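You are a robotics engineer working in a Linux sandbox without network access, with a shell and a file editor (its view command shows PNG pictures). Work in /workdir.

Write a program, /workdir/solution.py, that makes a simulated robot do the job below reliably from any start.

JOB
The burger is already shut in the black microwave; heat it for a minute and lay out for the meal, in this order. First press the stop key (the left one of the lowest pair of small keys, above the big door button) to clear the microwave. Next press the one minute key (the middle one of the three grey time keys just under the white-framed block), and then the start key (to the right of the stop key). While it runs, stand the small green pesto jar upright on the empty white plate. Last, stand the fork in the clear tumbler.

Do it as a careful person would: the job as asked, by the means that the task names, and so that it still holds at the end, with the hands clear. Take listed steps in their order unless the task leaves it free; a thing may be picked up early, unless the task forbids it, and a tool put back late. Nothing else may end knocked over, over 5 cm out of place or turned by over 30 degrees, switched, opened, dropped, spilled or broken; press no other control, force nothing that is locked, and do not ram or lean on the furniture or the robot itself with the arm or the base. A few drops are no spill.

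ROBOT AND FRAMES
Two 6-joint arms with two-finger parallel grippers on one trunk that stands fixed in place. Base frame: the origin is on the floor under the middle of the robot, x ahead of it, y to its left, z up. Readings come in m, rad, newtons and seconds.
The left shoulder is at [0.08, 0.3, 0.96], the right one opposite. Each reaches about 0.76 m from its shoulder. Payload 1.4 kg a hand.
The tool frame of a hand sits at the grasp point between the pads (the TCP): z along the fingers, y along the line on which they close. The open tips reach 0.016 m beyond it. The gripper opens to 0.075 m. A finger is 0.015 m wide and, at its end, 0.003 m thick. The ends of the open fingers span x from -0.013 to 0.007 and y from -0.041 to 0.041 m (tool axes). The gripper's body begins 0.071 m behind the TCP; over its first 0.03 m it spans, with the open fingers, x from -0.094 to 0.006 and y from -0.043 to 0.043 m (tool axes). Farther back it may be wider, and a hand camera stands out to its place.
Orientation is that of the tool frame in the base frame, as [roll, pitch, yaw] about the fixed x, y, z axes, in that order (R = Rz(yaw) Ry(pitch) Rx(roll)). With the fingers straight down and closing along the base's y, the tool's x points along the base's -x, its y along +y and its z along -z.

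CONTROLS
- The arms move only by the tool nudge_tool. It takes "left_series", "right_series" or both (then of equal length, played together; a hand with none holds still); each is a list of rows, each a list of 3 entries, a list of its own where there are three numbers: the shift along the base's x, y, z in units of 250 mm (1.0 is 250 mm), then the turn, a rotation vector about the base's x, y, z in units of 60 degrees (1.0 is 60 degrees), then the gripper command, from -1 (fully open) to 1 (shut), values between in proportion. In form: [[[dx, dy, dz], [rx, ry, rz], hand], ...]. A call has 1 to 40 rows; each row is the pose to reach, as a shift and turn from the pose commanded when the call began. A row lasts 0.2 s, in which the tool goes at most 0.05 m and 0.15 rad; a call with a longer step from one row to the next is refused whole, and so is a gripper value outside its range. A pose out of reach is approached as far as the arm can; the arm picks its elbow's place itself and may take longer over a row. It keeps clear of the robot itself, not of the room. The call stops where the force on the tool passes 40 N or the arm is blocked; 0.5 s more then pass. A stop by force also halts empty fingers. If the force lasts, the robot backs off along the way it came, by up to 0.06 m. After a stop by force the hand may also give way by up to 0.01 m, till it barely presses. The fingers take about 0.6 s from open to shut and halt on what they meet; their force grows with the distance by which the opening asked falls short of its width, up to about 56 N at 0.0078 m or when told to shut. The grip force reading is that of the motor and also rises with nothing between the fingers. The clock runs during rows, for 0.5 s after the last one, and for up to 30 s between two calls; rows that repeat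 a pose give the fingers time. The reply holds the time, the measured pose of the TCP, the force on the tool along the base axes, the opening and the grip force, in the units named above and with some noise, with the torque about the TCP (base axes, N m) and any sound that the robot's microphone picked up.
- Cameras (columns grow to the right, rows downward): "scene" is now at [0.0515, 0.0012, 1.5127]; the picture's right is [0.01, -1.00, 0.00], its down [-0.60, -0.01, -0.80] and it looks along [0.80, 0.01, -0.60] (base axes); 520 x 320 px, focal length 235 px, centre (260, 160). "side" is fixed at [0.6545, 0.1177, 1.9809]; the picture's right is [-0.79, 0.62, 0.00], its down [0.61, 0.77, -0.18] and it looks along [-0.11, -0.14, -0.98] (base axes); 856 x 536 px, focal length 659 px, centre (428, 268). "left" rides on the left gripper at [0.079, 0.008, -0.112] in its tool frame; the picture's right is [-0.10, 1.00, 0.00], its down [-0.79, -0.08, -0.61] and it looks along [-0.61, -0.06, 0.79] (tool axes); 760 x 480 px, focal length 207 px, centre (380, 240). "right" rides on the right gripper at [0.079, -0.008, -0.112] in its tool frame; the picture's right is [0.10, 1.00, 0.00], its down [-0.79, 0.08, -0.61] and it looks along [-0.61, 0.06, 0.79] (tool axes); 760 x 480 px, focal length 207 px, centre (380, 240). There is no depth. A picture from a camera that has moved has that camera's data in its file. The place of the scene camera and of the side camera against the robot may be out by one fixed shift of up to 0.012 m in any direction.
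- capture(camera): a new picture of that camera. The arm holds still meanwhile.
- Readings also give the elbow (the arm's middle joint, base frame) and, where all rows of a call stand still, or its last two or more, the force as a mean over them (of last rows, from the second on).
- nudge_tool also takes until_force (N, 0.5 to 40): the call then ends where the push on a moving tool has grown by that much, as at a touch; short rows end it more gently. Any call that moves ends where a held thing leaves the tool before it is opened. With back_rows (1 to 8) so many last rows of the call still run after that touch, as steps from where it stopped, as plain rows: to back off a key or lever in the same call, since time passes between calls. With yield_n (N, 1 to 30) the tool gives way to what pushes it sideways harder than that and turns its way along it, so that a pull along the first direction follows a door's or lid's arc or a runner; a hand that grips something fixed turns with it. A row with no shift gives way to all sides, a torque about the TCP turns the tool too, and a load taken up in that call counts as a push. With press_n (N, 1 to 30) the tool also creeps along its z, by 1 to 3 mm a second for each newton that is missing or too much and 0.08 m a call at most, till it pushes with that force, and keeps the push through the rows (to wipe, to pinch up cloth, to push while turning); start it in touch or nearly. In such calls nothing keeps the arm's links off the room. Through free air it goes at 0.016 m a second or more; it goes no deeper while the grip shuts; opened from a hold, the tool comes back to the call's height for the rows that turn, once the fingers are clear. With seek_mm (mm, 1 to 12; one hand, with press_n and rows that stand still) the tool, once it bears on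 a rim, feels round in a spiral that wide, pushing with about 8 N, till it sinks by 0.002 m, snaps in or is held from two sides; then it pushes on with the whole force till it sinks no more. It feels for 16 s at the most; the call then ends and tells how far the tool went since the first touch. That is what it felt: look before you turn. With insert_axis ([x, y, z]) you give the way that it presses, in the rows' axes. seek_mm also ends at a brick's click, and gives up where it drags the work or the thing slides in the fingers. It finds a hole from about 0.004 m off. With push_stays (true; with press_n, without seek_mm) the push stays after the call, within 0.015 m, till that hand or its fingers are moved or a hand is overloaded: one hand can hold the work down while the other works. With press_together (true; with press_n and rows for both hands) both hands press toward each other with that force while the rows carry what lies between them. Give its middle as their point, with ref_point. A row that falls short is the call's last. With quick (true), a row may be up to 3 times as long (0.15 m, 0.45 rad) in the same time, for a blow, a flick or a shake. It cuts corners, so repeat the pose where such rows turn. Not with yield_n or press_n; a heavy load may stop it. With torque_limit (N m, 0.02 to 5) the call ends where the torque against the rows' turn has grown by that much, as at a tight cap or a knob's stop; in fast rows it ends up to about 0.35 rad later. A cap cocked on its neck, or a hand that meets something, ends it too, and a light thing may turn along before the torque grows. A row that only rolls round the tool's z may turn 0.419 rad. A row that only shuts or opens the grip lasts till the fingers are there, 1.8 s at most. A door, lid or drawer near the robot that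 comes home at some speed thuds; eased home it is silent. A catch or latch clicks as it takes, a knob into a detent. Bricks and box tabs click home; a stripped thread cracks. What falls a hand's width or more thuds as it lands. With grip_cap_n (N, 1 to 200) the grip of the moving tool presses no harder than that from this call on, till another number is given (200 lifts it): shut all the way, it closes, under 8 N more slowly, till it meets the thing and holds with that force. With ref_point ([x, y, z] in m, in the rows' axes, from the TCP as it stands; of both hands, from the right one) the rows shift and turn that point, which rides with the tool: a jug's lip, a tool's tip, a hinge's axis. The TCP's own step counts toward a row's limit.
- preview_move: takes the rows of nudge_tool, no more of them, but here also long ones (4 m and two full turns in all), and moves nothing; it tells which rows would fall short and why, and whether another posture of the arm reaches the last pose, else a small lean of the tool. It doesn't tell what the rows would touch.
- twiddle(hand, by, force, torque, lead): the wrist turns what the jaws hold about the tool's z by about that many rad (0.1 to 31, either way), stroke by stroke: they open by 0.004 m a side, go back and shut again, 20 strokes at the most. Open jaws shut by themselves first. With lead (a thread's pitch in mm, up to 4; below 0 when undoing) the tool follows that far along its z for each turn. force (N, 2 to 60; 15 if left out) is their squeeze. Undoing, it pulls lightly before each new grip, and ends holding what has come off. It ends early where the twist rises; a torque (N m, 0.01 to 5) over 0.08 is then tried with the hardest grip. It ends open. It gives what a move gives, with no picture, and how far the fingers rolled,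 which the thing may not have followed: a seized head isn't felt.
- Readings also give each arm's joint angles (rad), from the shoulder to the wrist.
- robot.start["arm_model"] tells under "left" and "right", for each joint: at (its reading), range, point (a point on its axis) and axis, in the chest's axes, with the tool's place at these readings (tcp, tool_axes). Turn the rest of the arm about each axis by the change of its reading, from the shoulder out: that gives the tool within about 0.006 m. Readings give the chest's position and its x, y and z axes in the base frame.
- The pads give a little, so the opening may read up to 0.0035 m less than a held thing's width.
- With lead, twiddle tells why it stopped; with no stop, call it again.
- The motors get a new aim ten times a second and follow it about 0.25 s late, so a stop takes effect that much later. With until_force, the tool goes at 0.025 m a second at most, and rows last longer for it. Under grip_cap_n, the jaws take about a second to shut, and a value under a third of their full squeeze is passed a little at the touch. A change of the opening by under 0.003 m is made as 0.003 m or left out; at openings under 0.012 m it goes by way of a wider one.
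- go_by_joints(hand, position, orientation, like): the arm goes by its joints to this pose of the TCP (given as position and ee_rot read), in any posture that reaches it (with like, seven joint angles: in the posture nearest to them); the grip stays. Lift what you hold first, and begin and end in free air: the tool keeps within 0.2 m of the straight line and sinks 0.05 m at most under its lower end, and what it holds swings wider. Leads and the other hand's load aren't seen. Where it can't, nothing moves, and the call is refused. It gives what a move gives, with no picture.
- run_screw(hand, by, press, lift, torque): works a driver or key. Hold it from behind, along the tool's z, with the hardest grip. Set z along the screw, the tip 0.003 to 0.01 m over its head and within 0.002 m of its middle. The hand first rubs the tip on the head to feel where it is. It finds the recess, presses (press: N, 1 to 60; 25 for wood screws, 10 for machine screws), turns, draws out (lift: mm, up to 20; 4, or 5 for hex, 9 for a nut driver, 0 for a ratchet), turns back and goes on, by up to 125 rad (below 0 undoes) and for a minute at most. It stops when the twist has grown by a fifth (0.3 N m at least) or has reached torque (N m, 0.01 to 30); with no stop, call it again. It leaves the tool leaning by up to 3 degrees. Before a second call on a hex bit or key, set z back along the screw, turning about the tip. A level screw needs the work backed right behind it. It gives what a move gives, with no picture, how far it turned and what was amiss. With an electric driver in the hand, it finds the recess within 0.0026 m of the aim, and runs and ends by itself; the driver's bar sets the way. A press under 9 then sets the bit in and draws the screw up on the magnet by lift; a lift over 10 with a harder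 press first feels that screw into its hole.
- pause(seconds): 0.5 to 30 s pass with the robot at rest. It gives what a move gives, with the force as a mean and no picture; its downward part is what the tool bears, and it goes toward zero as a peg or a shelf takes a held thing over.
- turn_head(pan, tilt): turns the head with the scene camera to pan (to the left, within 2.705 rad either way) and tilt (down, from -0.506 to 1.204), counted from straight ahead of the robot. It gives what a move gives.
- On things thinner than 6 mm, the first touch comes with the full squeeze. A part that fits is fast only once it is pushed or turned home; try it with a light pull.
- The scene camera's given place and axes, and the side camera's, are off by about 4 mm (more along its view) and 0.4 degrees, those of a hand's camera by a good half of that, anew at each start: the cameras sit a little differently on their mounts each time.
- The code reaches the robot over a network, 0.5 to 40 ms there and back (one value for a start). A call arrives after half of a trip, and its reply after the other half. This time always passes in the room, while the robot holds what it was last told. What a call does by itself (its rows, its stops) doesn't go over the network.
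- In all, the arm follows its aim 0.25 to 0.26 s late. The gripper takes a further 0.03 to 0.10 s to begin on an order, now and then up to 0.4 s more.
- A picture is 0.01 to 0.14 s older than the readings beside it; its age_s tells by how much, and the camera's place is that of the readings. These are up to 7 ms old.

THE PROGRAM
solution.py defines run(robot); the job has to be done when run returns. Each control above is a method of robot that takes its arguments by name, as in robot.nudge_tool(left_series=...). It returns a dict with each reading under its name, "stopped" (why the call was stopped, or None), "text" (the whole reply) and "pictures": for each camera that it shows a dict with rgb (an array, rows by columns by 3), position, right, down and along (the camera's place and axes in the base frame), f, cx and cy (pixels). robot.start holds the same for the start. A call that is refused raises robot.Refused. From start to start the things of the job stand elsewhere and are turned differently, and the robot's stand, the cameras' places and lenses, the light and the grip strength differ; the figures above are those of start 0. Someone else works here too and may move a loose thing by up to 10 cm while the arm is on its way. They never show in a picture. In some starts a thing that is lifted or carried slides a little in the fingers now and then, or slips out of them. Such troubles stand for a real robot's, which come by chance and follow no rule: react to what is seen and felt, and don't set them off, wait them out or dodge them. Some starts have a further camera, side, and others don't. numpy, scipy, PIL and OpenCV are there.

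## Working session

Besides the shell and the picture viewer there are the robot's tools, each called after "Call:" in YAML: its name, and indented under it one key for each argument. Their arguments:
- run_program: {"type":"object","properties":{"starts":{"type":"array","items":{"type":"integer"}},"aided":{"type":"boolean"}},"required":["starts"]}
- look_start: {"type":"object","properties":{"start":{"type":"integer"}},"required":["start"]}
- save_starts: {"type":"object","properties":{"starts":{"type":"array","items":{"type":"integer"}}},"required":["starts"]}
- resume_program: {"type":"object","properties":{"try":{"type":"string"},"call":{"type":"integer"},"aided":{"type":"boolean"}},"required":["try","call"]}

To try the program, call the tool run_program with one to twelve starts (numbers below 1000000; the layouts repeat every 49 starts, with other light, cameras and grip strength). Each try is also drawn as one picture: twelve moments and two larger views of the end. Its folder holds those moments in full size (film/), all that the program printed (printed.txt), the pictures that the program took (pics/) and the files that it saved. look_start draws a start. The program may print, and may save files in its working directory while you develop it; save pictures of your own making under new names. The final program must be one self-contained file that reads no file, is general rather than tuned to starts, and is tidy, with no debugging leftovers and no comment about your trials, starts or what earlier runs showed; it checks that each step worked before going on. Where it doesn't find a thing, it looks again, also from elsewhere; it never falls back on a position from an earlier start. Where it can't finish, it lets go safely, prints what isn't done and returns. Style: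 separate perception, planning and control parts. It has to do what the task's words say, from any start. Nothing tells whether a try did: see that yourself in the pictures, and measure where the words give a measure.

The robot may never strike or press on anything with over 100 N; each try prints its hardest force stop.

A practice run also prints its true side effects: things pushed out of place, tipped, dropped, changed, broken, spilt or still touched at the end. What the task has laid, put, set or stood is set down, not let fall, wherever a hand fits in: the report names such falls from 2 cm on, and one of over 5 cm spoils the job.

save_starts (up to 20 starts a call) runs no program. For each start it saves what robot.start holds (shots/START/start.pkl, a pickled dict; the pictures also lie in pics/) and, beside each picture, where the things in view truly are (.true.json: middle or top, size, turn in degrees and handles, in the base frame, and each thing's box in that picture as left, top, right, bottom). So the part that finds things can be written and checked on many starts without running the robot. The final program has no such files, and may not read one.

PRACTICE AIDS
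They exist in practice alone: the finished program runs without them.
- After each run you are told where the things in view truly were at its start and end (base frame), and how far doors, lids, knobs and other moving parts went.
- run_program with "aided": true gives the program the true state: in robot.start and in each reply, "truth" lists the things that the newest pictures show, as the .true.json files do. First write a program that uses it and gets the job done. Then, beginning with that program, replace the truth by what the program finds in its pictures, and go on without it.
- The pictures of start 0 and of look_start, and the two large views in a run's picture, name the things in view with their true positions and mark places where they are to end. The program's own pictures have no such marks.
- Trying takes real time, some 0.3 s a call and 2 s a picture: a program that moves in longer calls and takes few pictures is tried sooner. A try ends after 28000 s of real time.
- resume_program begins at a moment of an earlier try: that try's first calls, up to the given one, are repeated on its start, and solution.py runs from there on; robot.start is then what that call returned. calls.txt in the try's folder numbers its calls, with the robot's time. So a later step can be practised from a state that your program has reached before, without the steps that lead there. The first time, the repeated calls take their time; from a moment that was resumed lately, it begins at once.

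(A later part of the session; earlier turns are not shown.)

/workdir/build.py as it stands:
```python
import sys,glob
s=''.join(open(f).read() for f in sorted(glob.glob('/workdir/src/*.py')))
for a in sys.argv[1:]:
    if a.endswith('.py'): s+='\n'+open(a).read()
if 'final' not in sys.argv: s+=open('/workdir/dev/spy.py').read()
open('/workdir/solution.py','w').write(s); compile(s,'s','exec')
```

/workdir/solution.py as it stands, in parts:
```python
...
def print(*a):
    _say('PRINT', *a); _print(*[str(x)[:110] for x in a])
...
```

```bash
cd /workdir && cat src/b_things.py
```

```text
# ======================================================================================
# Perception: pictures
# ======================================================================================

def blur(image, sigma):
    return cv2.GaussianBlur(image, (0, 0), sigma)


def ramp(values, low, high):
    return np.clip((values - low) / (high - low), 0, 1)


def hull_mask(shape, pixels):
    return cv2.fillConvexPoly(np.zeros(shape, np.float32), cv2.convexHull(pixels.round().astype(np.int32)), 1)


def edge_field(channels, floor=5.0):
    """Direction of edges as a doubled angle, of length 1 where they stand clear of the grain."""
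    across, down = (cv2.Sobel(channels, cv2.CV_32F, *axis) for axis in ((1, 0), (0, 1)))
    xx, xy, yy = (blur((a * b).sum(axis=2), 0.7) for a, b in ((across, across), (across, down), (down, down)))
    strength = xx + yy
    return np.dstack([yy - xx, -2 * xy]) / (strength + floor * np.percentile(strength[::3, ::3], 30) + 1e-4)[..., None]


def line_field(shade):
    """The same for thin dark lines; along bright ones it is negative."""
    xx, xy, yy = (cv2.Sobel(shade, cv2.CV_32F, *order) for order in ((2, 0), (1, 1), (0, 2)))
    strength = np.hypot(yy - xx, 2 * xy)
    return np.dstack([yy - xx, -2 * xy]) / np.hypot(strength, 4 * np.percentile(strength[::3, ::3], 30) + 1e-2)[..., None]


class View:
    """A picture with its pinhole camera. That of a hand may be tilted about `pivot`, its TCP."""

    def __init__(self, picture, pivot=None):
        self.rgb = np.asarray(picture["rgb"], np.float32)
        self.grey = self.rgb.mean(axis=2)
        self.position = np.array(picture["position"], float)
        self.axes = np.array([picture["right"], picture["down"], picture["along"]], float)
        self.focal = float(picture["f"])
        self.centre = np.array([picture["cx"], picture["cy"]]) - 0.5
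        self.pivot = pivot
        self.free = np.ones(self.grey.shape, np.float32)    # 0 where the robot hides the room

    def project(self, points):
        local = (points - self.position) @ self.axes.T
        return local[..., :2] / np.maximum(local[..., 2:], 1e-3) * self.focal + self.centre

    def project_placed(self, points, places, turns):
        """Columns and rows (places x points) of a thing's points with the thing at each place and turn."""
        poses = self.axes @ np.dstack([turns, places - self.position])
        local = poses.reshape(-1, 4).astype(np.float32) @ np.c_[points, np.ones(len(points))].T.astype(np.float32)
        scale = self.focal / np.maximum(local[2::3], 1e-3)
        return local[0::3] * scale + float(self.centre[0]), local[1::3] * scale + float(self.centre[1])

    def ray(self, pixel):
        return (np.asarray(pixel) - self.centre) / self.focal @ self.axes[:2] + self.axes[2]

    def sample(self, image, points, border=cv2.BORDER_CONSTANT):
        return cv2.remap(image, self.project(points).astype(np.float32), None, cv2.INTER_LINEAR, borderMode=border)

    def shows(self, points):
        pixels = self.project(points)
        return ((pixels > 0) & (pixels < self.grey.shape[::-1])).all(axis=-1)

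    def hide(self, points):
        """Takes the space spanned by these points out of the picture."""
        self.free *= 1 - self.covered_by(points)

    def covered_by(self, points):
        return hull_mask(self.grey.shape, np.clip(self.project(points), -3000, 3000))

    def within(self, mask):
        """The same view with its edges and colours cut down to this part of the picture."""
        part = copy(self)
        part.edges, part.colours = self.edges * mask[..., None], {name: image * mask for name, image in self.colours.items()}
        return part

    @cached_property
    def shades(self):
        """Log brightness and a softer green against blue."""
        logs = np.log(self.rgb + 12)
        return np.dstack([blur(np.log(self.grey + 12), 0.6), 0.5 * blur(logs[..., 1] - logs[..., 2], 1.0)])

    @cached_property
    def edges(self):
        return edge_field(self.shades) * self.free[..., None]

    @cached_property
    def dark_lines(self):
        return line_field(self.shades[..., 0]) * self.free[..., None]

    @cached_property
    def odd(self):
        """Where something small differs from what lies round it."""
        size = 2 * int(np.clip(0.03 * self.focal / abs(self.position[2] - COUNTER), 8, 50)) + 1
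        around = blur(cv2.medianBlur(self.rgb.astype(np.uint8), size).astype(np.float32), 2)
        change = np.log((blur(self.rgb, 0.6) + 12) / (around + 12))
        shade, warmth = change.mean(axis=2), blur(change[..., 0] - change[..., 2], 1.0)
        return ramp(blur(np.hypot(shade, 2.5 * warmth), 0.7), 0.04, 0.14)

    @cached_property
    def colours(self):
        """Maps from 0 to 1 of what each pixel is or is not, judged against the counter's colour."""
        counter = counter_grid(*WORK_AREA, 0.01)
        pixels = self.sample(self.rgb, counter)[self.sample(self.free * (1 - self.odd), counter) > 0.9]
        grey = np.median(pixels, axis=0) if len(pixels) else self.rgb.mean(axis=(0, 1))
        red, green, blue = np.moveaxis((blur(self.rgb, 0.6) + 6) / (grey + 6), 2, 0)
        tint = blur(np.hypot(np.log(red / green), np.log(blue / green)), 1.0)
        plain = ramp(green, 0.4, 0.55) * ramp(green, 1.8, 1.5) * ramp(tint, 0.28, 0.15)
        maps = dict(odd=self.odd, black=ramp(green, 0.7, 0.45), not_plain=1 - plain, not_bare=1 - plain * (1 - self.odd),
                    not_white=ramp(np.minimum(red, blue), 1.6, 1.25),
                    not_green=1 - ramp(np.log(green / blue), 0.08, 0.25) * ramp(np.log(green / red), -0.02, 0.06))
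        return {name: (image * self.free).astype(np.float32) for name, image in maps.items()}


# ======================================================================================
# Perception: jar, plate, tumbler and fork
# ======================================================================================

WORK_AREA = (np.array([0.26, -0.50]), np.array([0.76, 0.52]))   # what the arms reach of a counter
LEFT_AREA = (np.array([0.26, -0.10]), np.array([0.70, 0.52]))   # where the left hand can take a flat thing


def counter_grid(low, high, step, z=COUNTER):
    x, y = np.meshgrid(np.arange(low[0], high[0], step), np.arange(low[1], high[1], step))
    return np.dstack([x, y, np.full(x.shape, z)])


@dataclass
class Sighting:
    place: np.ndarray       # the middle of the thing's foot; from a hand's camera, as that hand's readings would have it
    heading: float
    score: float = 0.0
    tilt: tuple = (0.0, 0.0, 0.0)   # of the room as that camera sees it

    @property
    def pose(self):
        return Pose(self.place, turn(np.radians(self.heading) * UP))


class Cue:
    """Lines (n x 3, in mm) of a thing that show in a picture as "edges" or as "dark_lines"."""

    def __init__(self, kind, weight, *lines):
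        self.kind, self.weight = kind, weight
        self.points = np.vstack([line[1:] + line[:-1] for line in lines]) / 2000
        self.ahead = self.points + np.vstack([np.diff(line, axis=0) for line in lines]) / 10000

    def keep(self, chosen):
        self.points, self.ahead = self.points[chosen], self.ahead[chosen]

    def match(self, view, places, turns):
        pixels = view.project_placed(self.points, places, turns)
        field = cv2.remap(getattr(view, self.kind), *pixels, cv2.INTER_LINEAR)
        x, y = np.subtract(view.project_placed(self.ahead, places, turns), pixels)
        return ((field[..., 0] * (x * x - y * y) + field[..., 1] * 2 * x * y) / (x * x + y * y + 1e-9)).mean(axis=1)


class Patch:
    """Points (in mm) on or round a thing, to be looked up in one of a picture's colour maps."""

    def __init__(self, colour, weight, *points):
        self.colour, self.weight, self.points = colour, weight, np.vstack(points) / 1000

    def keep(self, chosen):
        self.points = self.points[chosen]

    def match(self, view, places, turns):
        pixels = view.project_placed(self.points, places, turns)
        return cv2.remap(view.colours[self.colour], *pixels, cv2.INTER_LINEAR).mean(axis=1)


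def match_shape(view, shape, places, turns):
    """Scores up to 1 for a shape at each of these places and turns.

    A shape is a list of signs that add to the score, and a list of faults, each of which takes
    up to its weight's share of the score away.
    """
    signs, faults = shape
    score = sum(sign.weight * sign.match(view, places, turns) for sign in signs)
    for fault in faults:
        score = score * (1 - fault.weight * ramp(fault.match(view, places, turns), 0.25, 0.8))
    return score


def arc(radius, z, count, half_angle=180.0):
    """Points of a level circle, about the side (-x) that faces the camera."""
    angles = np.radians(np.linspace(-half_angle, half_angle, count))
    return np.c_[-radius * np.cos(angles), radius * np.sin(angles), np.full(count, z)]


def flanks(profile, count, distance):
    """The two outlines of a round thing with this (radius, z) profile, seen from that far."""
    radii, heights = np.array(profile, float).T
    z = np.linspace(heights[0], heights[-1], count)
    radius = np.interp(z, heights, radii)
    inward = np.minimum(radius / (1000 * distance), 0.7)
    return [np.c_[-radius * inward, side * radius * np.sqrt(1 - inward ** 2), z] for side in (-1, 1)]


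def jar_shape(distance):
    outline = Cue("edges", 0.8, *flanks([(29.5, 4), (29.5, 58), (25, 67)], 15, distance), arc(28.5, 1, 13, 75),
                  arc(30, 7, 9, 65), arc(30, 52, 9, 65),    # the label's edges
                  *flanks([(25.5, 77), (25.5, 88)], 5, distance), arc(25.5, 89, 13), arc(25.5, 76, 9, 70))
    lid = Patch("black", 0.2, arc(25.5, 79, 5, 50), arc(25.5, 86, 4, 45))
    return [outline, lid], [Patch("not_green", 0.6, arc(28, 60, 9, 60))]


def plate_shape(distance):
    return [Cue("edges", 1.0, arc(99.5, 19, 49))], [Patch("not_white", 0.8, arc(88, 17, 16), arc(55, 9, 10))]


def tumbler_shape(distance):
    outline = Cue("edges", 0.5, *flanks([(35.5, 8), (39, 84)], 11, distance), arc(39, 92, 25), arc(35, 0, 9, 70))
    inside = Patch("not_plain", 0.7, arc(28, 91, 9), arc(36, 60, 5, 60), arc(35, 25, 5, 60), arc(48, 0, 7, 100))
    return [outline, Cue("dark_lines", 0.5, arc(38.5, 91, 41))], [inside]


FORK_SPINE = np.array([     # along, half width, height (mm), from the handle's end to the tines' tips
    (-97, 5.0, 3), (-88, 5.5, 3), (-27, 4.2, 8), (0, 3.2, 11), (14, 3.0, 11), (21, 4.8, 10), (30, 9.5, 7),
    (38, 11.8, 5), (50, 12.0, 3), (65, 11.5, 5), (80, 11.0, 11), (97, 10.5, 21)])


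def fork_line(start, end, count, share=0.0):
    """Points along the fork, at this share of its half width from the middle."""
    along = np.linspace(start, end, count)
    width, z = (np.interp(along, FORK_SPINE[:, 0], column) for column in FORK_SPINE.T[1:])
    return np.c_[along, share * width, z]


FORK_HULL = np.vstack([fork_line(-97, 97, 14, side) for side in (-1, 1)]) / 1000


def fork_outline(weight):
    lines = [fork_line(-92, 97, 40, side) for side in (-1, 1)] + [fork_line(58, 97, 7, side / 3) for side in (-1, 1)]
    return Cue("edges", weight, *lines, arc(5.6, 3, 11, 70) - [91.7, 0, 0])


def fork_shape():
    body = [fork_line(-95, 45, 30)] + [fork_line(28, 94, 12, share) for share in (-0.9, -0.3, 0.3, 0.9)]
    beside = [fork_line(-96, 97, 12, side) + [0, 15 * side, 0] for side in (-1, 1)]
    beyond = [np.c_[along, np.zeros(3), np.full(3, z)] for along, z in (([-112, -120, -128], 3), ([114, 122, 130], 21))]
    return ([fork_outline(0.6), Patch("odd", 0.4, *body)],
            [Patch("not_bare", 0.6, side) for side in beside] + [Patch("not_bare", 0.5, *beyond)])


def part_in_view(view, shape, pose):
    """The shape less those points of its signs that are hidden or out of the picture in this pose."""
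    room = cv2.erode(view.free, np.ones((9, 9)), borderValue=0)
    for sign in shape[0]:
        shown = view.sample(room, pose.carry(sign.points)[None])[0] > 0.5
        if shown.mean() > 0.3:
            sign.keep(shown)
    return shape


def best_trial(merit, cover, counts):
    """Maximises a batch function near zero, with a cloud of trials that shrinks round the best ones."""
    random, mean = np.random.default_rng(0), np.zeros(len(cover))
    for count in counts:
        trials = random.multivariate_normal(mean, cover, count)
        best = trials[np.argsort(merit(trials))[-30:]]
        mean, cover = best.mean(axis=0), 1.2 * np.cov(best.T) + 0.2 * cover
    return mean


def fit_shape(view, shape, guess, z, swing=0.0, leash=np.inf, depth=0.009):
    """Fine fit from a guess whose place is good to about `leash` and whose heading to about `swing` degrees.

    A hand is truly a few degrees and millimetres off its readings, so in its pictures the thing
    may also seem tilted, and higher or lower than z by about `depth`.
    """
    pivot, loose = (guess.place, 0.0) if view.pivot is None else (view.pivot, 1.0)

    def judge(trials):
        tilts = guess.tilt + trials[:, 3:] * [loose, loose, 0]
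        turns, places, headings = turn(tilts), guess.place + trials[:, :3] * [1, 1, loose], guess.heading + swing * trials[:, 5]
        if leash < np.inf:
            truly, seeming = places, pivot + np.einsum("nij,nj->ni", turns, places - pivot)
        else:
            truly, seeming = pivot + np.einsum("nji,nj->ni", turns, places - pivot), places
        doubt = ((truly[:, 2] - z) / depth) ** 2 + ((tilts / 0.045) ** 2 + ((truly - guess.place) / leash) ** 2).sum(axis=1)
        score = match_shape(view, shape, seeming, turns @ turn(np.radians(headings)[:, None] * UP))
        return truly, headings, score - 0.004 * doubt, tilts

    sight = np.r_[0.05 * loose * (guess.place - view.position), 0, 0, 0] * (leash == np.inf)
    cover = np.diag([0.006, 0.006, 0.004, 0.04, 0.04, 1]) ** 2 + np.outer(sight, sight)
    best = best_trial(lambda trials: judge(trials)[2], cover, [1500, 700] + [300] * 11 if loose else [400] + [150] * 6)
    return Sighting(*(part[0] for part in judge(best[None])))


def search_area(near, reach, whole=WORK_AREA):
    return whole if near is None else (near[:2] - reach, near[:2] + reach)


def best_spots(scores, places):
    """Indices of the best score and of up to two rivals elsewhere."""
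    left, found = scores.copy(), []
    while not found or (len(found) < 3 and left.max() > 0.75 * scores.max()):
        found.append(left.argmax())
        left[apart(places, places[found[-1]]) < 0.03] = -1
    return found


def find_round(view, make_shape, near, reach, z):
    """The best match for an upright round thing that stands at height z."""
    heights = [z] if view.pivot is None else z + np.linspace(-0.024, 0.024, 9)
    places = np.vstack([counter_grid(*search_area(near, reach), 0.005, height).reshape(-1, 3) for height in heights])
    places = places[view.shows(places + 0.03 * UP)]
    if len(places) == 0:
        return Sighting(view.position, 0.0)
    facing = turn(np.radians(heading_of(places - view.position))[:, None] * UP)
    shape = make_shape(apart(places, view.position).mean())
    scores = np.concatenate([match_shape(view, shape, places[i:i + 500], facing[i:i + 500])
                             for i in range(0, len(places), 500)])
    fits = [fit_shape(view, make_shape(apart(place, view.position)), Sighting(place, heading_of(place - view.position)), z)
            for place in places[best_spots(scores, places)]]
    return max(fits, key=lambda fit: fit.score)


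def track_round(view, make_shape, place, leash=np.inf):
    """A round thing on the counter near where it was last seen; a part of it in view will do."""
    guess = Sighting(place, heading_of(place - view.position))
    return fit_shape(view, part_in_view(view, make_shape(apart(place, view.position)), guess.pose), guess, COUNTER, leash=leash)


def bareness(view, place):
    """The share of the counter round this place that shows bare."""
    disc = place + np.vstack([arc(radius, 0, radius // 2) for radius in (10, 25, 40, 55, 70)]) / 1000
    return view.sample(view.free - view.colours["not_bare"], disc[None]).mean()


def open_counter(view, grid, tumbler):
    """The part of the picture that lies behind the counter's front edge, less the tumbler."""
    bare = view.sample(view.free - view.colours["not_bare"], grid)
    solid = cv2.morphologyEx((bare > 0.5).astype(np.uint8), cv2.MORPH_OPEN, np.ones((5, 5)))
    labels = cv2.connectedComponents(solid, connectivity=4)[1]
    sizes = np.bincount(labels.ravel(), (np.outer(*(np.hanning(size) ** 2 for size in bare.shape)) * solid).ravel())
    main = cv2.erode((sizes > 0.4 * sizes.max())[labels].astype(np.uint8), np.ones((5, 5))) > 0
    inner = np.maximum.accumulate(main, axis=1) & view.shows(grid)
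    if not inner.any():
        return np.zeros_like(view.free)
    margin = 5 if view.pivot is None else 5 + 50 * apart(tumbler, view.pivot)
    glass = tumbler + np.vstack([arc(39 + margin, 92 + margin, 13), arc(36 + margin, -margin, 13)]) / 1000
    return view.covered_by(grid[inner]) * (1 - view.covered_by(glass))


def find_fork(view, tumbler, near, reach):
    """The best match for the fork lying flat; its heading points to the tines."""
    step, half = 0.002, 60
    low, high = search_area(near, reach, LEFT_AREA)
    grid = counter_grid(low - half * step, high + half * step, step, COUNTER + 0.007)
    counter = view.within(open_counter(view, grid, tumbler))
    odd, bare = view.sample(counter.colours["odd"], grid), 1 - view.sample(counter.colours["not_bare"], grid)
    places = grid[half:-half, half:-half].reshape(-1, 3) - 0.007 * UP
    y, x = 1000 * step * np.mgrid[-half:half + 1, -half:half + 1]
    headings, scores = np.arange(0, 180, 5.0), []
    for cos, sin, _ in map(level, headings):
        along, across = x * cos + y * sin, y * cos - x * sin
        bars = [((np.abs(along) < 97) & (np.abs(across - offset) < 5)).astype(np.float32) for offset in (0, -21, 21)]
        middle, left, right = (cv2.matchTemplate(image, bar / bar.sum(), cv2.TM_CCORR).ravel()
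                               for image, bar in zip((odd, bare, bare), bars))
        scores.append(middle * np.minimum(left, right) * (left + right))
    turned, scores = headings[np.argmax(scores, axis=0)], np.max(scores, axis=0)
    fits = [fit_shape(counter, fork_shape(), Sighting(places[spot], turned[spot] + flip), COUNTER, 3.0)
            for spot in best_spots(scores, places) for flip in (0, 180)]
    best = max(fits, key=lambda fit: fit.score)
    return replace(track_fork(view, best), score=best.score)


def track_fork(view, fork, leash=0.008):
    """The fork, either way round, near where it was last seen and whatever lies beside it."""
    guesses = [replace(fork, heading=fork.heading + flip) for flip in (0, 180)]
    fits = [fit_shape(view, part_in_view(view, (fork_shape()[0], []), guess.pose), guess, COUNTER, 3.0, leash, 0.004)
            for guess in guesses]
    return max(fits, key=lambda fit: fit.score)


def fit_pose(view, shape, pose, pivot, spread):
    """The best score and pose near this one; `spread` is the play along and about the pivot's axes."""
    start = pose.seen_from(pivot)

    def judge(trials):
        turns = turn(trials[:, 3:])
        places, turns = pivot.carry(trials[:, :3] + turns @ start.position), pivot.axes @ turns @ start.axes
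        return match_shape(view, shape, places, turns) - 0.004 * ((trials / spread) ** 2).sum(axis=1), places, turns

    best = best_trial(lambda trials: judge(trials)[0], np.diag(np.square(spread)), [1000, 500] + [250] * 8)
    score, places, turns = judge(best[None])
    return float(score[0]), Pose(places[0], turns[0])


def find_held_jar(view, hand, held):
    """The pose in tool axes of a jar that was held at `held` and may have slid down between the pads."""
    fits = []
    for slide in np.arange(0, 0.05, 0.012):
        pose = hand.then(held.shifted(-slide * held.axes[:, 2]))
        shape = part_in_view(view, (jar_shape(0.13)[0], []), pose)
        fits.append(fit_pose(view, shape, pose, Pose(hand.position, pose.axes), [0.003, 0.002, 0.006, 0.04, 0.05, 0.01]))
    score, pose = max(fits, key=lambda fit: fit[0])
    slide = pose.seen_from(hand.then(held)).position[2]
    return held.shifted(slide * held.axes[:, 2]) if score > 0.4 and abs(slide) > 0.005 else held


def find_held_fork(view, hand, held):
    """The same for a fork, which may have slid along itself or swung about the pads."""
    fits = []
    for slide, swing in [(0, 0), (-0.012, 0), (0.012, 0), (0.024, 0), (0, -0.4), (0, -0.8), (0, 0.4)]:
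        pose = hand.then(Pose(np.zeros(3), turn([0, swing, 0])).then(held.shifted(slide * held.axes[:, 0] * np.sign(held.axes[0, 0]))))
        shape = part_in_view(view, ([fork_outline(1.0)], []), pose)
        score, pose = fit_pose(view, shape, pose, hand, [0.004, 0.001, 0.002, 0.04, 0.12 if swing else 0.02, 0.015])
        fits.append((score - 5 * abs(slide) - 0.2 * bool(swing), pose.seen_from(hand)))
    score, pose = max(fits, key=lambda fit: fit[0])
    return pose if score > 0.45 and np.abs(pose.carry(FORK_HULL) - held.carry(FORK_HULL)).max() > 0.01 else held


def find_standing_fork(view, tumbler, tines_down):
    """The score of the best match for the fork leaning in the tumbler, toward any side."""
    low_end, scores = FORK_SPINE[-1 if tines_down else 0] * [0.001, 0, 0.001], []
    for toward, spin in product(range(0, 360, 30), (0, 180)):
        axes = Rotation.from_euler("ZYX", [toward, 120 if tines_down else -60, spin], degrees=True).as_matrix()
        foot = Pose(tumbler + TUMBLER_FLOOR * UP - 0.026 * level(toward), axes)
        pose = foot.shifted(-axes @ low_end)
        scores.append(fit_pose(view, ([fork_outline(1.0)], []), pose, foot, [0.005, 0.007, 0.005, 0.6, 0.08, 0.12])[0])
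    return max(scores)


# ======================================================================================
# Perception: the robot's own hand
# ======================================================================================

FINGER_COVER = np.array([     # mm in tool axes, y outward from the pad
    (x, y, z) for z, xs, ys in ((18, (-13, 6), (-1, 5)), (-18, (-27, 6), (-1, 15)), (-58, (-67, 6), (-1, 27))) for x in xs for y in ys])


def hand_view(picture, tcp, axes, opening):
    """A hand camera's picture, with the hand itself left out."""
    view = View(picture, tcp)
    covers = [(FINGER_COVER + [0, 500 * opening, 0]) * [1, side, 1] for side in (-1, 1)]
    for cover in covers + [np.array([(4, -60, -48), (4, 60, -48), (4, -40, -110), (4, 40, -110)])]:
        view.hide(tcp + cover @ axes.T / 1000)
    return view


FINGER_OUTSIDE = np.array([(-17, 12.1), (-9.6, 8.9), (-1.5, 7.1), (7.7, 5.5), (17.5, 3.6)])     # mm: z, out from the pad
FINGER_INSIDE_NEAR = np.array([(-17, -5.8), (-9.1, -4.6), (-0.5, -3.1), (9.1, -1.2), (14.3, 0), (17, 0.3)])
FINGER_INSIDE_FAR = np.array([(-19.7, -10.5), (-3.5, -6.5), (1.2, -5.4), (6.2, -3.1), (14.6, 0), (17.2, 1.5)])


def camera_offset(looks):
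    """How far a hand camera sits off its given place, in tool axes, by where its open fingers show.

    Each look is (picture, tcp, tool axes, opening).
    """
    def outline(picture, tcp, axes, opening):
        near = np.sign((picture["position"] - tcp) @ axes[:, 1])
        z, lines = np.linspace(-15, 17, 17), []
        for side, inside in ((near, FINGER_INSIDE_NEAR), (-near, FINGER_INSIDE_FAR)):
            edges = [np.c_[np.full(len(z), 4), side * (500 * opening + np.interp(z, *edge.T)), z] for edge in (FINGER_OUTSIDE, inside)]
            lines += edges + [np.linspace(edges[0][-1], edges[1][-1], 3) + [0, 0, 0.5]]
        return Cue("edges", 1.0, *lines)

    fits = [(View(look[0]), outline(*look), *look[1:3]) for look in looks]

    def merit(offsets):
        seen = [cue.match(view, tcp - offsets @ axes.T, np.tile(axes, (len(offsets), 1, 1))) for view, cue, tcp, axes in fits]
        return np.mean(seen, axis=0) - 0.004 * ((offsets / 0.0025) ** 2).sum(axis=1)

    offset = best_trial(merit, np.eye(3) * 0.003 ** 2, [1000] + [200] * 7)
    return offset, float(merit(offset[None])[0])
```

```bash
cd /workdir && cat src/c_panel.py; cat dev/sum.sh dev/lg.sh; python -m pyflakes --version 2>&1; python -m pylint --version 2>&1 | head -1
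```

```text
# ======================================================================================
# Perception: the microwave's panel
# ======================================================================================

# Places on the panel are in mm: to the right of and down from the one minute key.
KEYS = {"stop": (-20.4, 69.8), "one minute": (0.0, -0.7), "start": (19.2, 69.4)}
PANEL_HEIGHT = 0.146        # of that key, over the counter
DIGITS = [(-13.1, -83.7), (-5.6, -83.7), (4.8, -83.7), (12.2, -83.7)]
SEGMENTS = np.array([(0.4, -4.6), (2.5, -2.3), (2.1, 2.3), (-0.4, 4.6), (-2.5, 2.3), (-2.1, -2.3), (0, 0)])
GLYPHS = {" ": "", "0": "abcdef", "1": "bc", "2": "abdeg", "3": "abcdg", "4": "bcfg", "5": "acdfg", "6": "acdefg",
          "7": "abc", "9": "abcdfg"}    # no 8: a blurred 0 looks like one
PANEL_SPAN = (-40, -106, 40, 98)
PANEL_PATCHES = np.array([(u, v) for u in (-20, 20) for v in (-88, -68, -46, -27, -8, 24, 52, 72)])
PANEL_BOXES = [     # left, top, right, bottom, shade
    (-31.8, -97.3, 31.6, -69.6, 65), (-24.4, -92.4, 24, -73.8, 28),                         # display
    (-31.6, -62.6, 32, -47, 65), (-24, -58, -12, -51.4, 90), (12, -58, 27, -51.4, 90),      # top keys
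    (-31.7, -41.7, 32, -11.6, 180), (-30.1, -40.1, 30.4, -13.2, 32),                        # white-framed block
    (-31, -27.4, 31, -25.8, 150), (-10, -28, 10, -25.2, 100),
    (-27, -36.4, -13, -33, 90), (-5, -38, 6, -31, 75), (16, -38, 25, -31, 75),
    (-28, -22.5, -12, -15, 75), (-5, -22.5, 5, -15, 75), (16, -22.5, 26, -15, 75),
    (-31.6, -8, 31.6, 21.8, 65), (-26.5, -3, -15, 0.8, 100), (-4.5, -3, 5, 0.8, 100),       # time and power keys
    (15.5, -3, 27, 0.8, 100), (-11.5, 12.5, 12, 16.5, 100),
    (-32.4, 26.6, 31, 56.6, 65), (-26.5, 47.4, -6.5, 51, 95), (7.5, 47.4, 26.5, 51, 95),    # lower keys
    (-32.4, 62.2, -8.4, 77.4, 160), (-30.8, 63.8, -10, 75.8, 35), (-25, 65.4, -15.6, 74.2, 75),     # stop
    (7.2, 61.8, 31.2, 77, 160), (8.8, 63.4, 29.5, 75.2, 35), (12, 65, 26, 73.8, 75),        # start
    (16, 81.8, 30.5, 92.2, 85)]


@dataclass
class Panel:
    origin: np.ndarray
    axes: np.ndarray        # rows: right, down, inward
    score: float = 0.0

    def point(self, u, v, depth=0.0):
        return self.origin + np.stack(np.broadcast_arrays(u, v, depth), -1) @ self.axes / 1000

    def locate(self, point):
        return 1000 * self.axes @ (point - self.origin)

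    @property
    def upright(self):
        """As it truly stands; a hand sees it a little tilted, raised or lowered by the error of its readings."""
        return upright_panel(at_height(self.origin, COUNTER + PANEL_HEIGHT), heading_of(self.axes[2]))


def upright_panel(origin, heading):
    return Panel(origin, np.array([level(heading - 90), -UP, level(heading)]))


def panel_grid(step, pad=0):
    left, top, right, bottom = PANEL_SPAN
    return np.meshgrid(np.arange(left - pad, right + pad + 1e-6, step), np.arange(top - pad, bottom + pad + 1e-6, step))


def even_contrast(image, fine, coarse):
    detail = blur(image, fine) - blur(image, coarse)
    return detail / np.sqrt(blur(detail ** 2, 2 * coarse) + 9)


@cache
def panel_drawing(step, fine, coarse):
    u, v = panel_grid(step)
    drawing = np.full(u.shape, 20, np.float32)
    for left, top, right, bottom, shade in PANEL_BOXES:
        across = ramp(np.minimum(u - left, right - u), -step / 2, step / 2)
        drawing += (shade - drawing) * across * ramp(np.minimum(v - top, bottom - v), -step / 2, step / 2)
    return even_contrast(drawing, fine, coarse)


def best_match(image, template):
    """Where the template fits best, to a fraction of a pixel, and how well."""
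    scores = cv2.matchTemplate(image, template, cv2.TM_CCOEFF_NORMED)
    row, column = np.unravel_index(scores.argmax(), scores.shape)
    place = np.array([column, row], float)
    if 0 < row < scores.shape[0] - 1 and 0 < column < scores.shape[1] - 1:
        for axis, (a, b, c) in enumerate((scores[row, column - 1:column + 2], scores[row - 1:row + 2, column])):
            place[axis] += (a - c) / (2 * (a - 2 * b + c) - 1e-9)
    return place, float(scores[row, column])


def search_panel(view, guesses, pad):
    """The best of these guesses, each slid within its own plane by up to `pad` mm."""
    step, grey, found = 2.0, blur(view.grey, 0.6), []
    for guess in guesses:
        face = even_contrast(view.sample(grey, guess.point(*panel_grid(step, pad))), 1, 4)
        place, score = best_match(face, panel_drawing(step, 1, 4))
        found.append(Panel(guess.point(*(place * step - pad)), guess.axes, score))
    return max(found, key=lambda panel: panel.score)


def find_panel(view):
    """The panel from afar, under its glowing display; None if there is no such glow."""
    red, green, blue = np.moveaxis(view.rgb, 2, 0)
    glow = (green > 1.4 * blue + 10) & (green > red) & (green > 80) & (cv2.medianBlur(view.rgb.astype(np.uint8), 15)[..., 1] < 80)
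    guesses = []
    for pixel in cv2.connectedComponentsWithStats(cv2.dilate(glow.astype(np.uint8), np.ones((3, 5))))[3][1:]:
        ray, display = view.ray(pixel), COUNTER + PANEL_HEIGHT - DIGITS[0][1] / 1000
        origin = at_height(view.position + ray * (display - view.position[2]) / ray[2], COUNTER + PANEL_HEIGHT)
        if ray[2] < 0 and apart(origin, view.position) < 1.05:
            guesses += [upright_panel(origin, heading_of(ray) + slant) for slant in (-25, 0, 25)]
    return search_panel(view, guesses, 16) if guesses else None


def refine_panel(view, panel):
    """Fits all six degrees of freedom to the places where the panel's patches show from near."""
    step, half = 0.5, 32
    drawing = panel_drawing(step, 2, 10)
    for pad in (6, 2):
        face = even_contrast(view.sample(view.grey, panel.point(*panel_grid(step, pad))), 1.5, 10)
        wide = half + 2 * int(pad / step)
        matches = [best_match(face[y - half:y + wide, x - half:x + wide], drawing[y - half:y + half, x - half:x + half])
                   for x, y in ((PANEL_PATCHES - PANEL_SPAN[:2]) / step).astype(int)]
        pixels = view.project(panel.point(*(PANEL_PATCHES + [place * step - pad for place, _ in matches]).T))
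        weights = ramp(np.array([score for _, score in matches]), 0.35, 0.75)

        def moved(change, start=panel):
            return Panel(start.origin + change[:3] / 1000, start.axes @ turn(change[3:] / 100).T)

        def misfit(change):
            errors = view.project(moved(change).point(*PANEL_PATCHES.T)) - pixels
            return np.r_[(errors * weights[:, None]).ravel(), 0.01 * change]

        panel = moved(least_squares(misfit, np.zeros(6), loss="cauchy", f_scale=0.7).x)
        fitting = np.linalg.norm(view.project(panel.point(*PANEL_PATCHES.T)) - pixels, axis=1) < 1.5
        panel.score = float(np.mean(weights * fitting))
    return panel


def track_panel(view, panel):
    """The panel in a hand's picture, from a place that may be a few centimetres and degrees off."""
    fit = refine_panel(view, panel)
    if fit.score < 0.7:
        heading = heading_of(panel.axes[2])
        guesses = [upright_panel(panel.point(0, 0, depth), heading + slant)
                   for depth in range(-48, 49, 12) for slant in (-24, -12, 0, 12, 24)]
        found = refine_panel(view, refine_panel(view, search_panel(view, guesses, 60)))
        fit = max(fit, found, key=lambda candidate: candidate.score)
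    return fit


def read_minutes(view, panel):
    """The two characters that the display shows before its colon."""
    lit = np.array([[segment in segments for segment in "abcdefg"] for segments in GLYPHS.values()])
    shifts = np.stack(np.meshgrid(*[np.linspace(-1.2, 1.2, 9)] * 2), -1).reshape(-1, 1, 2)
    spots = shifts + (np.array(DIGITS)[:, None] + SEGMENTS).reshape(-1, 2)
    glow = view.sample(view.rgb[..., 1] - 0.7 * view.rgb[..., 2], panel.point(spots[..., 0], spots[..., 1]))
    glow = ramp(glow, np.percentile(glow, 5), np.percentile(glow, 98) + 1).reshape(-1, 4, 1, 7)
    errors = ((glow - lit) ** 2).sum(axis=3)
    best = errors[errors.min(axis=2).sum(axis=1).argmin()]
    return "".join(list(GLYPHS)[index] for index in best.argmin(axis=1)[:2])


#!/bin/bash
# sum.sh run -> one-line-ish summary per start
for d in $(printf "/workdir/runs/%03d_start*" $1); do f=$d/log.txt; s=${d##*start}
echo "== $s(L$((s%49))) t$(grep -E '^[0-9]' $f | tail -1 | cut -d' ' -f1) push$(grep -c 'push R' $f) keys:$(grep plan_key_slant $f | sed -E 's/.*plan_key_slant //; s/one minute/m/; s/ \(-?[0-9]+ /(/; s/ room //' | tail -3 | tr '\n' ' ') $(grep plan_spare $f | sed 's/.*spot/spare/') $(grep plan_fork_grip $f | sed -E 's/.*ForkGrip//; s/tines_down=//; s/tilt=//; s/lean=//' | tr -d '\n ') stand$(grep find_standing $f | sed 's/.*fork//' | tr -d '\n')"
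grep -E 'PRINT [^D]|SLID|EXC|leant|stopped in|left the tool' $f | sed -E 's/ d\(.*lag[-0-9]*//; s/; the commanded.*//' | cut -c1-150 | head -${2:-5}
done
#!/bin/bash
# lg.sh run:start from_regex [n]  -> compact log
r=${1%%:*}; s=${1##*:}; f=$(printf "/workdir/runs/%03d_start%s/log.txt" $r $s)
sed -n "/$2/,\$p" $f | head -${3:-40} | sed -E 's/find_round |track_round |find_fork |track_fork /f /; s/ForkGrip//; s/^ +//; s/[a-z_]+\///; s/; the commanded.*//; s/approached as far as the arm can: //; s/ \(1 is at the shoulder\)//; s/ yaw/ y/; s/([0-9])\.[0-9]([ )])/\1\2/g' | cut -c1-190
python3.13: No module named pyflakes
python3.13: No module named pylint
```

```bash
cd /workdir && cp -r src src_ctx6 && python build.py final && cat > dev/lint.py <<'EOF'
import ast,re,sys,collections
s=open('/workdir/solution.py').read(); t=ast.parse(s)
names=collections.Counter()
for n in ast.walk(t):
    if isinstance(n,ast.Name) and isinstance(n.ctx,ast.Load): names[n.id]+=1
    if isinstance(n,ast.Attribute) and isinstance(n.ctx,ast.Load): names[n.attr]+=1
    if isinstance(n,ast.Constant) and isinstance(n.value,str): names[n.value]+=1
for n in ast.walk(t):
    if isinstance(n,(ast.FunctionDef,ast.ClassDef)) and not names[n.name] and not n.name.startswith('__'): print('unused def',n.name)
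    if isinstance(n,(ast.Import,ast.ImportFrom)):
        for a in n.names:
            if not names[a.asname or a.name]: print('unused import',a.name)
    if isinstance(n,ast.Name) and isinstance(n.ctx,ast.Store) and not names[n.id] and n.id!='_': print('unused name',n.id,n.lineno)
    if isinstance(n,ast.Attribute) and isinstance(n.ctx,ast.Store) and not names[n.attr]: print('unused attr',n.attr,n.lineno)
    if isinstance(n,ast.FunctionDef):
        used={m.id for m in ast.walk(n) if isinstance(m,ast.Name) and isinstance(m.ctx,ast.Load)}
        for a in n.args.args:
            if a.arg not in used and a.arg!='self': print('unused arg',n.name,a.arg)
        for m in ast.walk(n):
            if isinstance(m,ast.Name) and isinstance(m.ctx,ast.Store) and m.id not in used and m.id!='_': print('unused local',n.name,m.id)
L=s.splitlines()
print(len(L),'lines; >120:',sum(len(l)>120 for l in L),'>130:',sum(len(l)>130 for l in L),'>140:',sum(len(l)>140 for l in L))
for i,l in enumerate(L,1):
    if len(l)>int(sys.argv[1]): print(i,len(l),l.strip()[:100])
print(re.findall(r'open\(|truth|print\(.*',s))
EOF
python dev/lint.py 130
```

```text
unused arg plate_shape distance
1602 lines; >120: 32 >130: 9 >140: 1
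498 135 pose = hand.then(Pose(np.zeros(3), turn([0, swing, 0])).then(held.shifted(slide * held.axes[:, 0] * 
522 136 (x, y, z) for z, xs, ys in ((18, (-13, 6), (-1, 5)), (-18, (-27, 6), (-1, 15)), (-58, (-67, 6), (-1,
548 135 edges = [np.c_[np.full(len(z), 4), side * (500 * opening + np.interp(z, *edge.T)), z] for edge in (F
729 133 self.zero, self.limits, points, axes = (np.array(model[key], float)[self.JOINTS] for key in ("at", "
879 131 """Pitch and roll for a key, and the room they leave. Fingers skid least with the wrist low, but it 
892 148 return min(spots, key=lambda spot: 100 * apart(spot, jar) - 400 * min(bareness_at(spot), 0.85) + cro
898 132 marks = [(0, reach - 3), (rise, reach), (rise, reach), (rise + 4, reach - 10), (rise + 10, reach - 2
1004 135 cost = 0.1 * (pitch + tilt - 18) ** 2 + abs(swerve) + crowding(swept(poses, 0.05), [*obstacles, Obst
1348 132 self.spare_spot = plan_spare_spot(arm.kinematics, self.panel, self.known["jar"], partial(bareness, s
['print(f"Setback: {setback}.")', 'print(f"Not done: {\', \'.join(list(steps)[index:])} ({trouble}).")', 'print("Done.")']
```

```bash
cd /workdir && awk 'length>120 {print FILENAME":"FNR": "$0}' src/*.py
```

```text
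src/b_things.py:29:     return np.dstack([yy - xx, -2 * xy]) / np.hypot(strength, 4 * np.percentile(strength[::3, ::3], 30) + 1e-2)[..., None]
src/b_things.py:76:         part.edges, part.colours = self.edges * mask[..., None], {name: image * mask for name, image in self.colours.items()}
src/b_things.py:111:         maps = dict(odd=self.odd, black=ramp(green, 0.7, 0.45), not_plain=1 - plain, not_bare=1 - plain * (1 - self.odd),
src/b_things.py:132:     place: np.ndarray       # the middle of the thing's foot; from a hand's camera, as that hand's readings would have it
src/b_things.py:278:         turns, places, headings = turn(tilts), guess.place + trials[:, :3] * [1, 1, loose], guess.heading + swing * trials[:, 5]
src/b_things.py:283:         doubt = ((truly[:, 2] - z) / depth) ** 2 + ((tilts / 0.045) ** 2 + ((truly - guess.place) / leash) ** 2).sum(axis=1)
src/b_things.py:317:     fits = [fit_shape(view, make_shape(apart(place, view.position)), Sighting(place, heading_of(place - view.position)), z)
src/b_things.py:325:     return fit_shape(view, part_in_view(view, make_shape(apart(place, view.position)), guess.pose), guess, COUNTER, leash=leash)
src/b_things.py:400:         fits.append(fit_pose(view, shape, pose, Pose(hand.position, pose.axes), [0.003, 0.002, 0.006, 0.04, 0.05, 0.01]))
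src/b_things.py:410:         pose = hand.then(Pose(np.zeros(3), turn([0, swing, 0])).then(held.shifted(slide * held.axes[:, 0] * np.sign(held.axes[0, 0]))))
src/b_things.py:434:     (x, y, z) for z, xs, ys in ((18, (-13, 6), (-1, 5)), (-18, (-27, 6), (-1, 15)), (-58, (-67, 6), (-1, 27))) for x in xs for y in ys])
src/b_things.py:446: FINGER_OUTSIDE = np.array([(-17, 12.1), (-9.6, 8.9), (-1.5, 7.1), (7.7, 5.5), (17.5, 3.6)])     # mm: z, out from the pad
src/b_things.py:460:             edges = [np.c_[np.full(len(z), 4), side * (500 * opening + np.interp(z, *edge.T)), z] for edge in (FINGER_OUTSIDE, inside)]
src/b_things.py:467:         seen = [cue.match(view, tcp - offsets @ axes.T, np.tile(axes, (len(offsets), 1, 1))) for view, cue, tcp, axes in fits]
src/c_panel.py:95:     glow = (green > 1.4 * blue + 10) & (green > red) & (green > 80) & (cv2.medianBlur(view.rgb.astype(np.uint8), 15)[..., 1] < 80)
src/d_plan.py:15:         self.zero, self.limits, points, axes = (np.array(model[key], float)[self.JOINTS] for key in ("at", "range", "point", "axis"))
src/d_plan.py:37:             step = np.linalg.solve(rates @ rates.transpose(0, 2, 1) + 1e-4 * np.eye(6), rates @ error[..., None])[..., 0]
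src/d_plan.py:44:         """For each choice, a list of poses: endless if one is out of reach, else a cost for a nearly straight, wobbly arm."""
src/d_plan.py:93:                for x, out, z in ((0, 4, 16), (5, 12, -17), (-25, 12, -17), (6, 22, -55), (-30, 22, -55), (-65, 22, -60))]
src/d_plan.py:165:     """Pitch and roll for a key, and the room they leave. Fingers skid least with the wrist low, but it has to clear the things."""
src/d_plan.py:178:     return min(spots, key=lambda spot: 100 * apart(spot, jar) - 400 * min(bareness_at(spot), 0.85) + crowding(points, [Obstacle(spot, 0.04, 0.09)]))
src/d_plan.py:184:     marks = [(0, reach - 3), (rise, reach), (rise, reach), (rise + 4, reach - 10), (rise + 10, reach - 20), (rise + 20, reach - 32)]
src/d_plan.py:265:         poses = [grip.pose(fork), grip.pose(fork).backed(0.04), grip.overlook(fork, 0.055), grip.overlook(fork, 0.12, outward)]
src/d_plan.py:288:         rest = Pose(tumbler + TUMBLER_FLOOR * UP - at_height((inside.min(axis=0) + inside.max(axis=0)) / 2, lowest), axes)
src/d_plan.py:290:         cost = 0.1 * (pitch + tilt - 18) ** 2 + abs(swerve) + crowding(swept(poses, 0.05), [*obstacles, Obstacle(tumbler, 1.0, 0.005)])
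src/e_control.py:24:                 self.readings = self.robot.nudge_tool(**{f"{arm.side}_series": arm.rows(part) for arm, part in parts.items()})
src/e_control.py:34:             if stopped or short and any(apart(arm.aim.position, path[-1].position) > 0.02 for arm, path in paths.items()):
src/e_control.py:198: ENOUGH = {"jar": (0.42, 0.42), "plate": (0.45, 0.45), "tumbler": (0.29, 0.4), "fork": (0.4, 0.55)}    # scores: head, hand
src/e_control.py:340:             self.spare_spot = plan_spare_spot(arm.kinematics, self.panel, self.known["jar"], partial(bareness, self.machine.look()))
src/e_control.py:427:             goal = plan_set_down(arm.kinematics, arm.load.pose, at_height(place, arm.load.ground), self.obstacles("tumbler"))
src/e_control.py:463:         left, right = (max(arm.kinematics.distance_to(self.known[name]) for name in ("jar", "plate")) for arm in self.arms)
src/e_control.py:579:         if not self.jar_on_plate(view) and self.spot(view, "jar") and apart(self.known["jar"], self.known["plate"]) > 0.07:
```

```bash
cd /workdir && cat dev/ed.py; cat dev/spy.py | head -120
```

```text
class F:
    def __init__(s,p): s.p='/workdir/'+p; s.s=open(s.p).read()
    def __enter__(s): return s
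    def __exit__(s,t,*a):
        if t is None: open(s.p,'w').write(s.s)
    def sub(s,old,new):
        assert s.s.count(old)==1,(s.s.count(old),old); s.s=s.s.replace(old,new)
    def block(s,a,b,new):
        i=s.s.index(a); j=s.s.index(b,i+1); s.s=s.s[:i]+new+s.s[j:]


# ---------------- dev only
import pickle as _pickle, time as _time, traceback as _tb, sys as _sys
_LOG = []; _OUT = []; _T = {}; _ARMS = {}
_ai = Arm.__init__
def _ai2(s, m, side): _ai(s, m, side); _ARMS[side] = s
Arm.__init__ = _ai2
def _say(*a): _OUT.append(' '.join(str(x) for x in a))
def _v(x, k=1000, f='%.0f'): return '(' + ' '.join(f % (k * y) for y in x) + ')'
class _Spy:
    def __init__(s, r): s._r = r; s.start = r.start; s.Refused = r.Refused; s.last = r.start; s._t(r.start)
    def _t(s, r, quiet=False):
        for x in r.get('truth') or []:
            if x['name'] in ('green pesto jar', 'side plate', 'tumbler', 'fork'):
                o = _T.get(x['name'])
                if o and not (quiet and x['name'] == ('fork' if len(quiet[0].load.hull) > 20 else 'green pesto jar')) and np.linalg.norm(np.subtract(o['centre'], x['centre'])) > .004: _say('   TRUE', x['name'], _v(x['centre']), 'yaw', x.get('yaw'), 'tilt', x.get('tilt'), x.get('foot_top_z'))
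                if not o or np.linalg.norm(np.subtract(o['centre'], x['centre'])) > .004: _T[x['name']] = x
    def __getattr__(s, n):
        def call(**k):
            r = getattr(s._r, n)(**k)
            fr = _sys._getframe(1); names = []
            while fr and len(names) < 9: names.append(fr.f_code.co_name); fr = fr.f_back
            tag = '/'.join([x for x in names[::-1] if x not in ('move', 'follow', 'go', 'shift', 'run', '_run', 'picture') and not x.startswith('<')][-2:])
            if n == 'capture':
                if 'heard' in r.get('text', ''): _say('   CAPTURE', [l for l in r['text'].split('\n') if 'heard' in l])
                s._t(r); _LOG.append(dict(tag=tag, cam=k['camera'], pic=r['pictures'][k['camera']], truth=dict(_T), last={a: b for a, b in s.last.items() if a not in ('pictures', 'truth')}, line=len(_OUT), load={h: (tuple(A.load.pose), A.load.hull) for h, A in _ARMS.items() if A.load is not None}))
            else:
                s.last = r
                extra = [l[:330] for l in r['text'].split('\n') if l and not l.startswith(('left_', 'right_', 'chest', 'head ', 'clock', 'right joints', 'left joints', 'left_mean'))]
                o = '%.1f %s' % (r['clock'], tag)
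                for h in ('left', 'right'):
                    if h + '_series' in k:
                        o += ' %s n%d d%s p%s F%s w%.0f' % (h[0].upper(), len(k[h + '_series']), _v(k[h + '_series'][-1][0], 250, '%.1f'), _v(r[h + '_position'], 1000, '%.1f'), _v(r[h + '_wrist_force'], 1), 1000 * r[h + '_gripper_width'])
                        A = _ARMS.get(h)
                        if A is not None:
                            o += ' lag%.0f' % (1000 * (r[h + '_position'][2] - A.aim.position[2]) - 250 * k[h + '_series'][-1][0][2])
                            if A.load is not None:
                                P = Pose(np.array(r[h + '_position']), Rotation.from_euler('xyz', r[h + '_ee_rot']).as_matrix())
                                for x in r.get('truth') or []:
                                    if x['name'] == ('fork' if len(A.load.hull) > 20 else 'green pesto jar'): o += ' in' + _v(P.local(np.array(x['centre']))) + ' tilt%s/p%.0f' % (x.get('tilt'), -np.degrees(np.arcsin(P.axes[2, 2])))
                _say(o, *extra); s._t(r, [A for A in _ARMS.values() if A.load is not None and A.width > .002])
            return r
        return call
def _wrap(name, show):
    f = globals()[name]
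    def g(*a, **k):
        r = f(*a, **k); t = show(r, *a, **k)
        if t: _say('   #%d' % (len(_LOG) - 1), name, t)
        return r
    globals()[name] = g
def _sight(r, n):
    t = _T.get(n); e = '' if not t else ' err' + _v(r.place[:2] - t['centre'][:2]) + (' %.0f' % ((r.heading - t['yaw'] + 180) % 360 - 180) if n == 'fork' else '')
    _LOG[-1].setdefault('seen', []).append((n, r.place, r.heading, r.score))
    return '%s %s %.2f %s%s%s' % (_LOG[-1]['cam'], n[-7:], r.score, _v(r.place), ' h%.0f' % r.heading if n == 'fork' else '', e)
_wrap('find_round', lambda r, v, m, *a, **k: _sight(r, {'jar_shape': 'green pesto jar', 'plate_shape': 'side plate', 'tumbler_shape': 'tumbler'}[m.__name__]))
_wrap('track_round', lambda r, v, m, *a, **k: _sight(r, {'jar_shape': 'green pesto jar', 'plate_shape': 'side plate', 'tumbler_shape': 'tumbler'}[m.__name__]))
_wrap('find_fork', lambda r, *a, **k: _sight(r, 'fork'))
_wrap('track_fork', lambda r, *a, **k: _sight(r, 'fork') if _sys._getframe(2).f_code.co_name != 'find_fork' else None)
_rd = read_minutes
def read_minutes(*a):
    r = _rd(*a); _OUT[-1] += ' ' + repr(r); return r
_wrap('camera_offset', lambda r, *a: '%s %.2f' % (_v(r[0], 1000, '%.1f'), r[1]))
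_wrap('plan_fork_grip', lambda r, *a: str(r))
_wrap('track_panel', lambda r, v, p: '%.2f tip%s' % (r.score, _v(r.locate(Pose(np.array(_S.last['right_position']), Rotation.from_euler('xyz', _S.last['right_ee_rot']).as_matrix()).carry(KEY_TIP)), 1, '%.1f')))
_wrap('find_standing_fork', lambda r, *a: '%.2f' % r)
_wrap('plan_key_slant', lambda r, *a: '%s (0 %d %d) room %.0f' % (a[2], *r[0], 1000 * r[1]))
_wrap('plan_spare_spot', lambda r, *a: '%s bare %.2f' % (_v(r), a[3](r)))
_wrap('find_held_jar', lambda r, v, H, h: r is not h and 'SLID by%s' % _v(r.seen_from(h).position))
_wrap('find_held_fork', lambda r, v, H, h: r is not h and 'SLID by%s rot%s' % (_v(r.position - h.position), _v(np.degrees(turn_between(h.axes, r.axes)), 1)))
_print = print
def print(*a):
    _say('PRINT', *a); _print(*[str(x)[:110] for x in a])
_run = run
def run(robot):
    global _S
    _S = _Spy(robot); _LOG.clear(); _OUT.clear(); _T.clear(); _S._t(robot.start)
    np.set_printoptions(precision=3, suppress=True, linewidth=200)
    try: _run(_S)
    except Exception: _say('EXC ' + ' '.join(l.strip().split(', in ')[-1] for l in _tb.format_exc().split('\n') if 'File' in l) + ' ' + _tb.format_exc().strip().split('\n')[-1]); print(_tb.format_exc().strip().split('\n')[-1][:150])
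    _pickle.dump(_LOG, open('log.pkl', 'wb')); open('log.txt', 'w').write('\n'.join(_OUT) + '\n')
```

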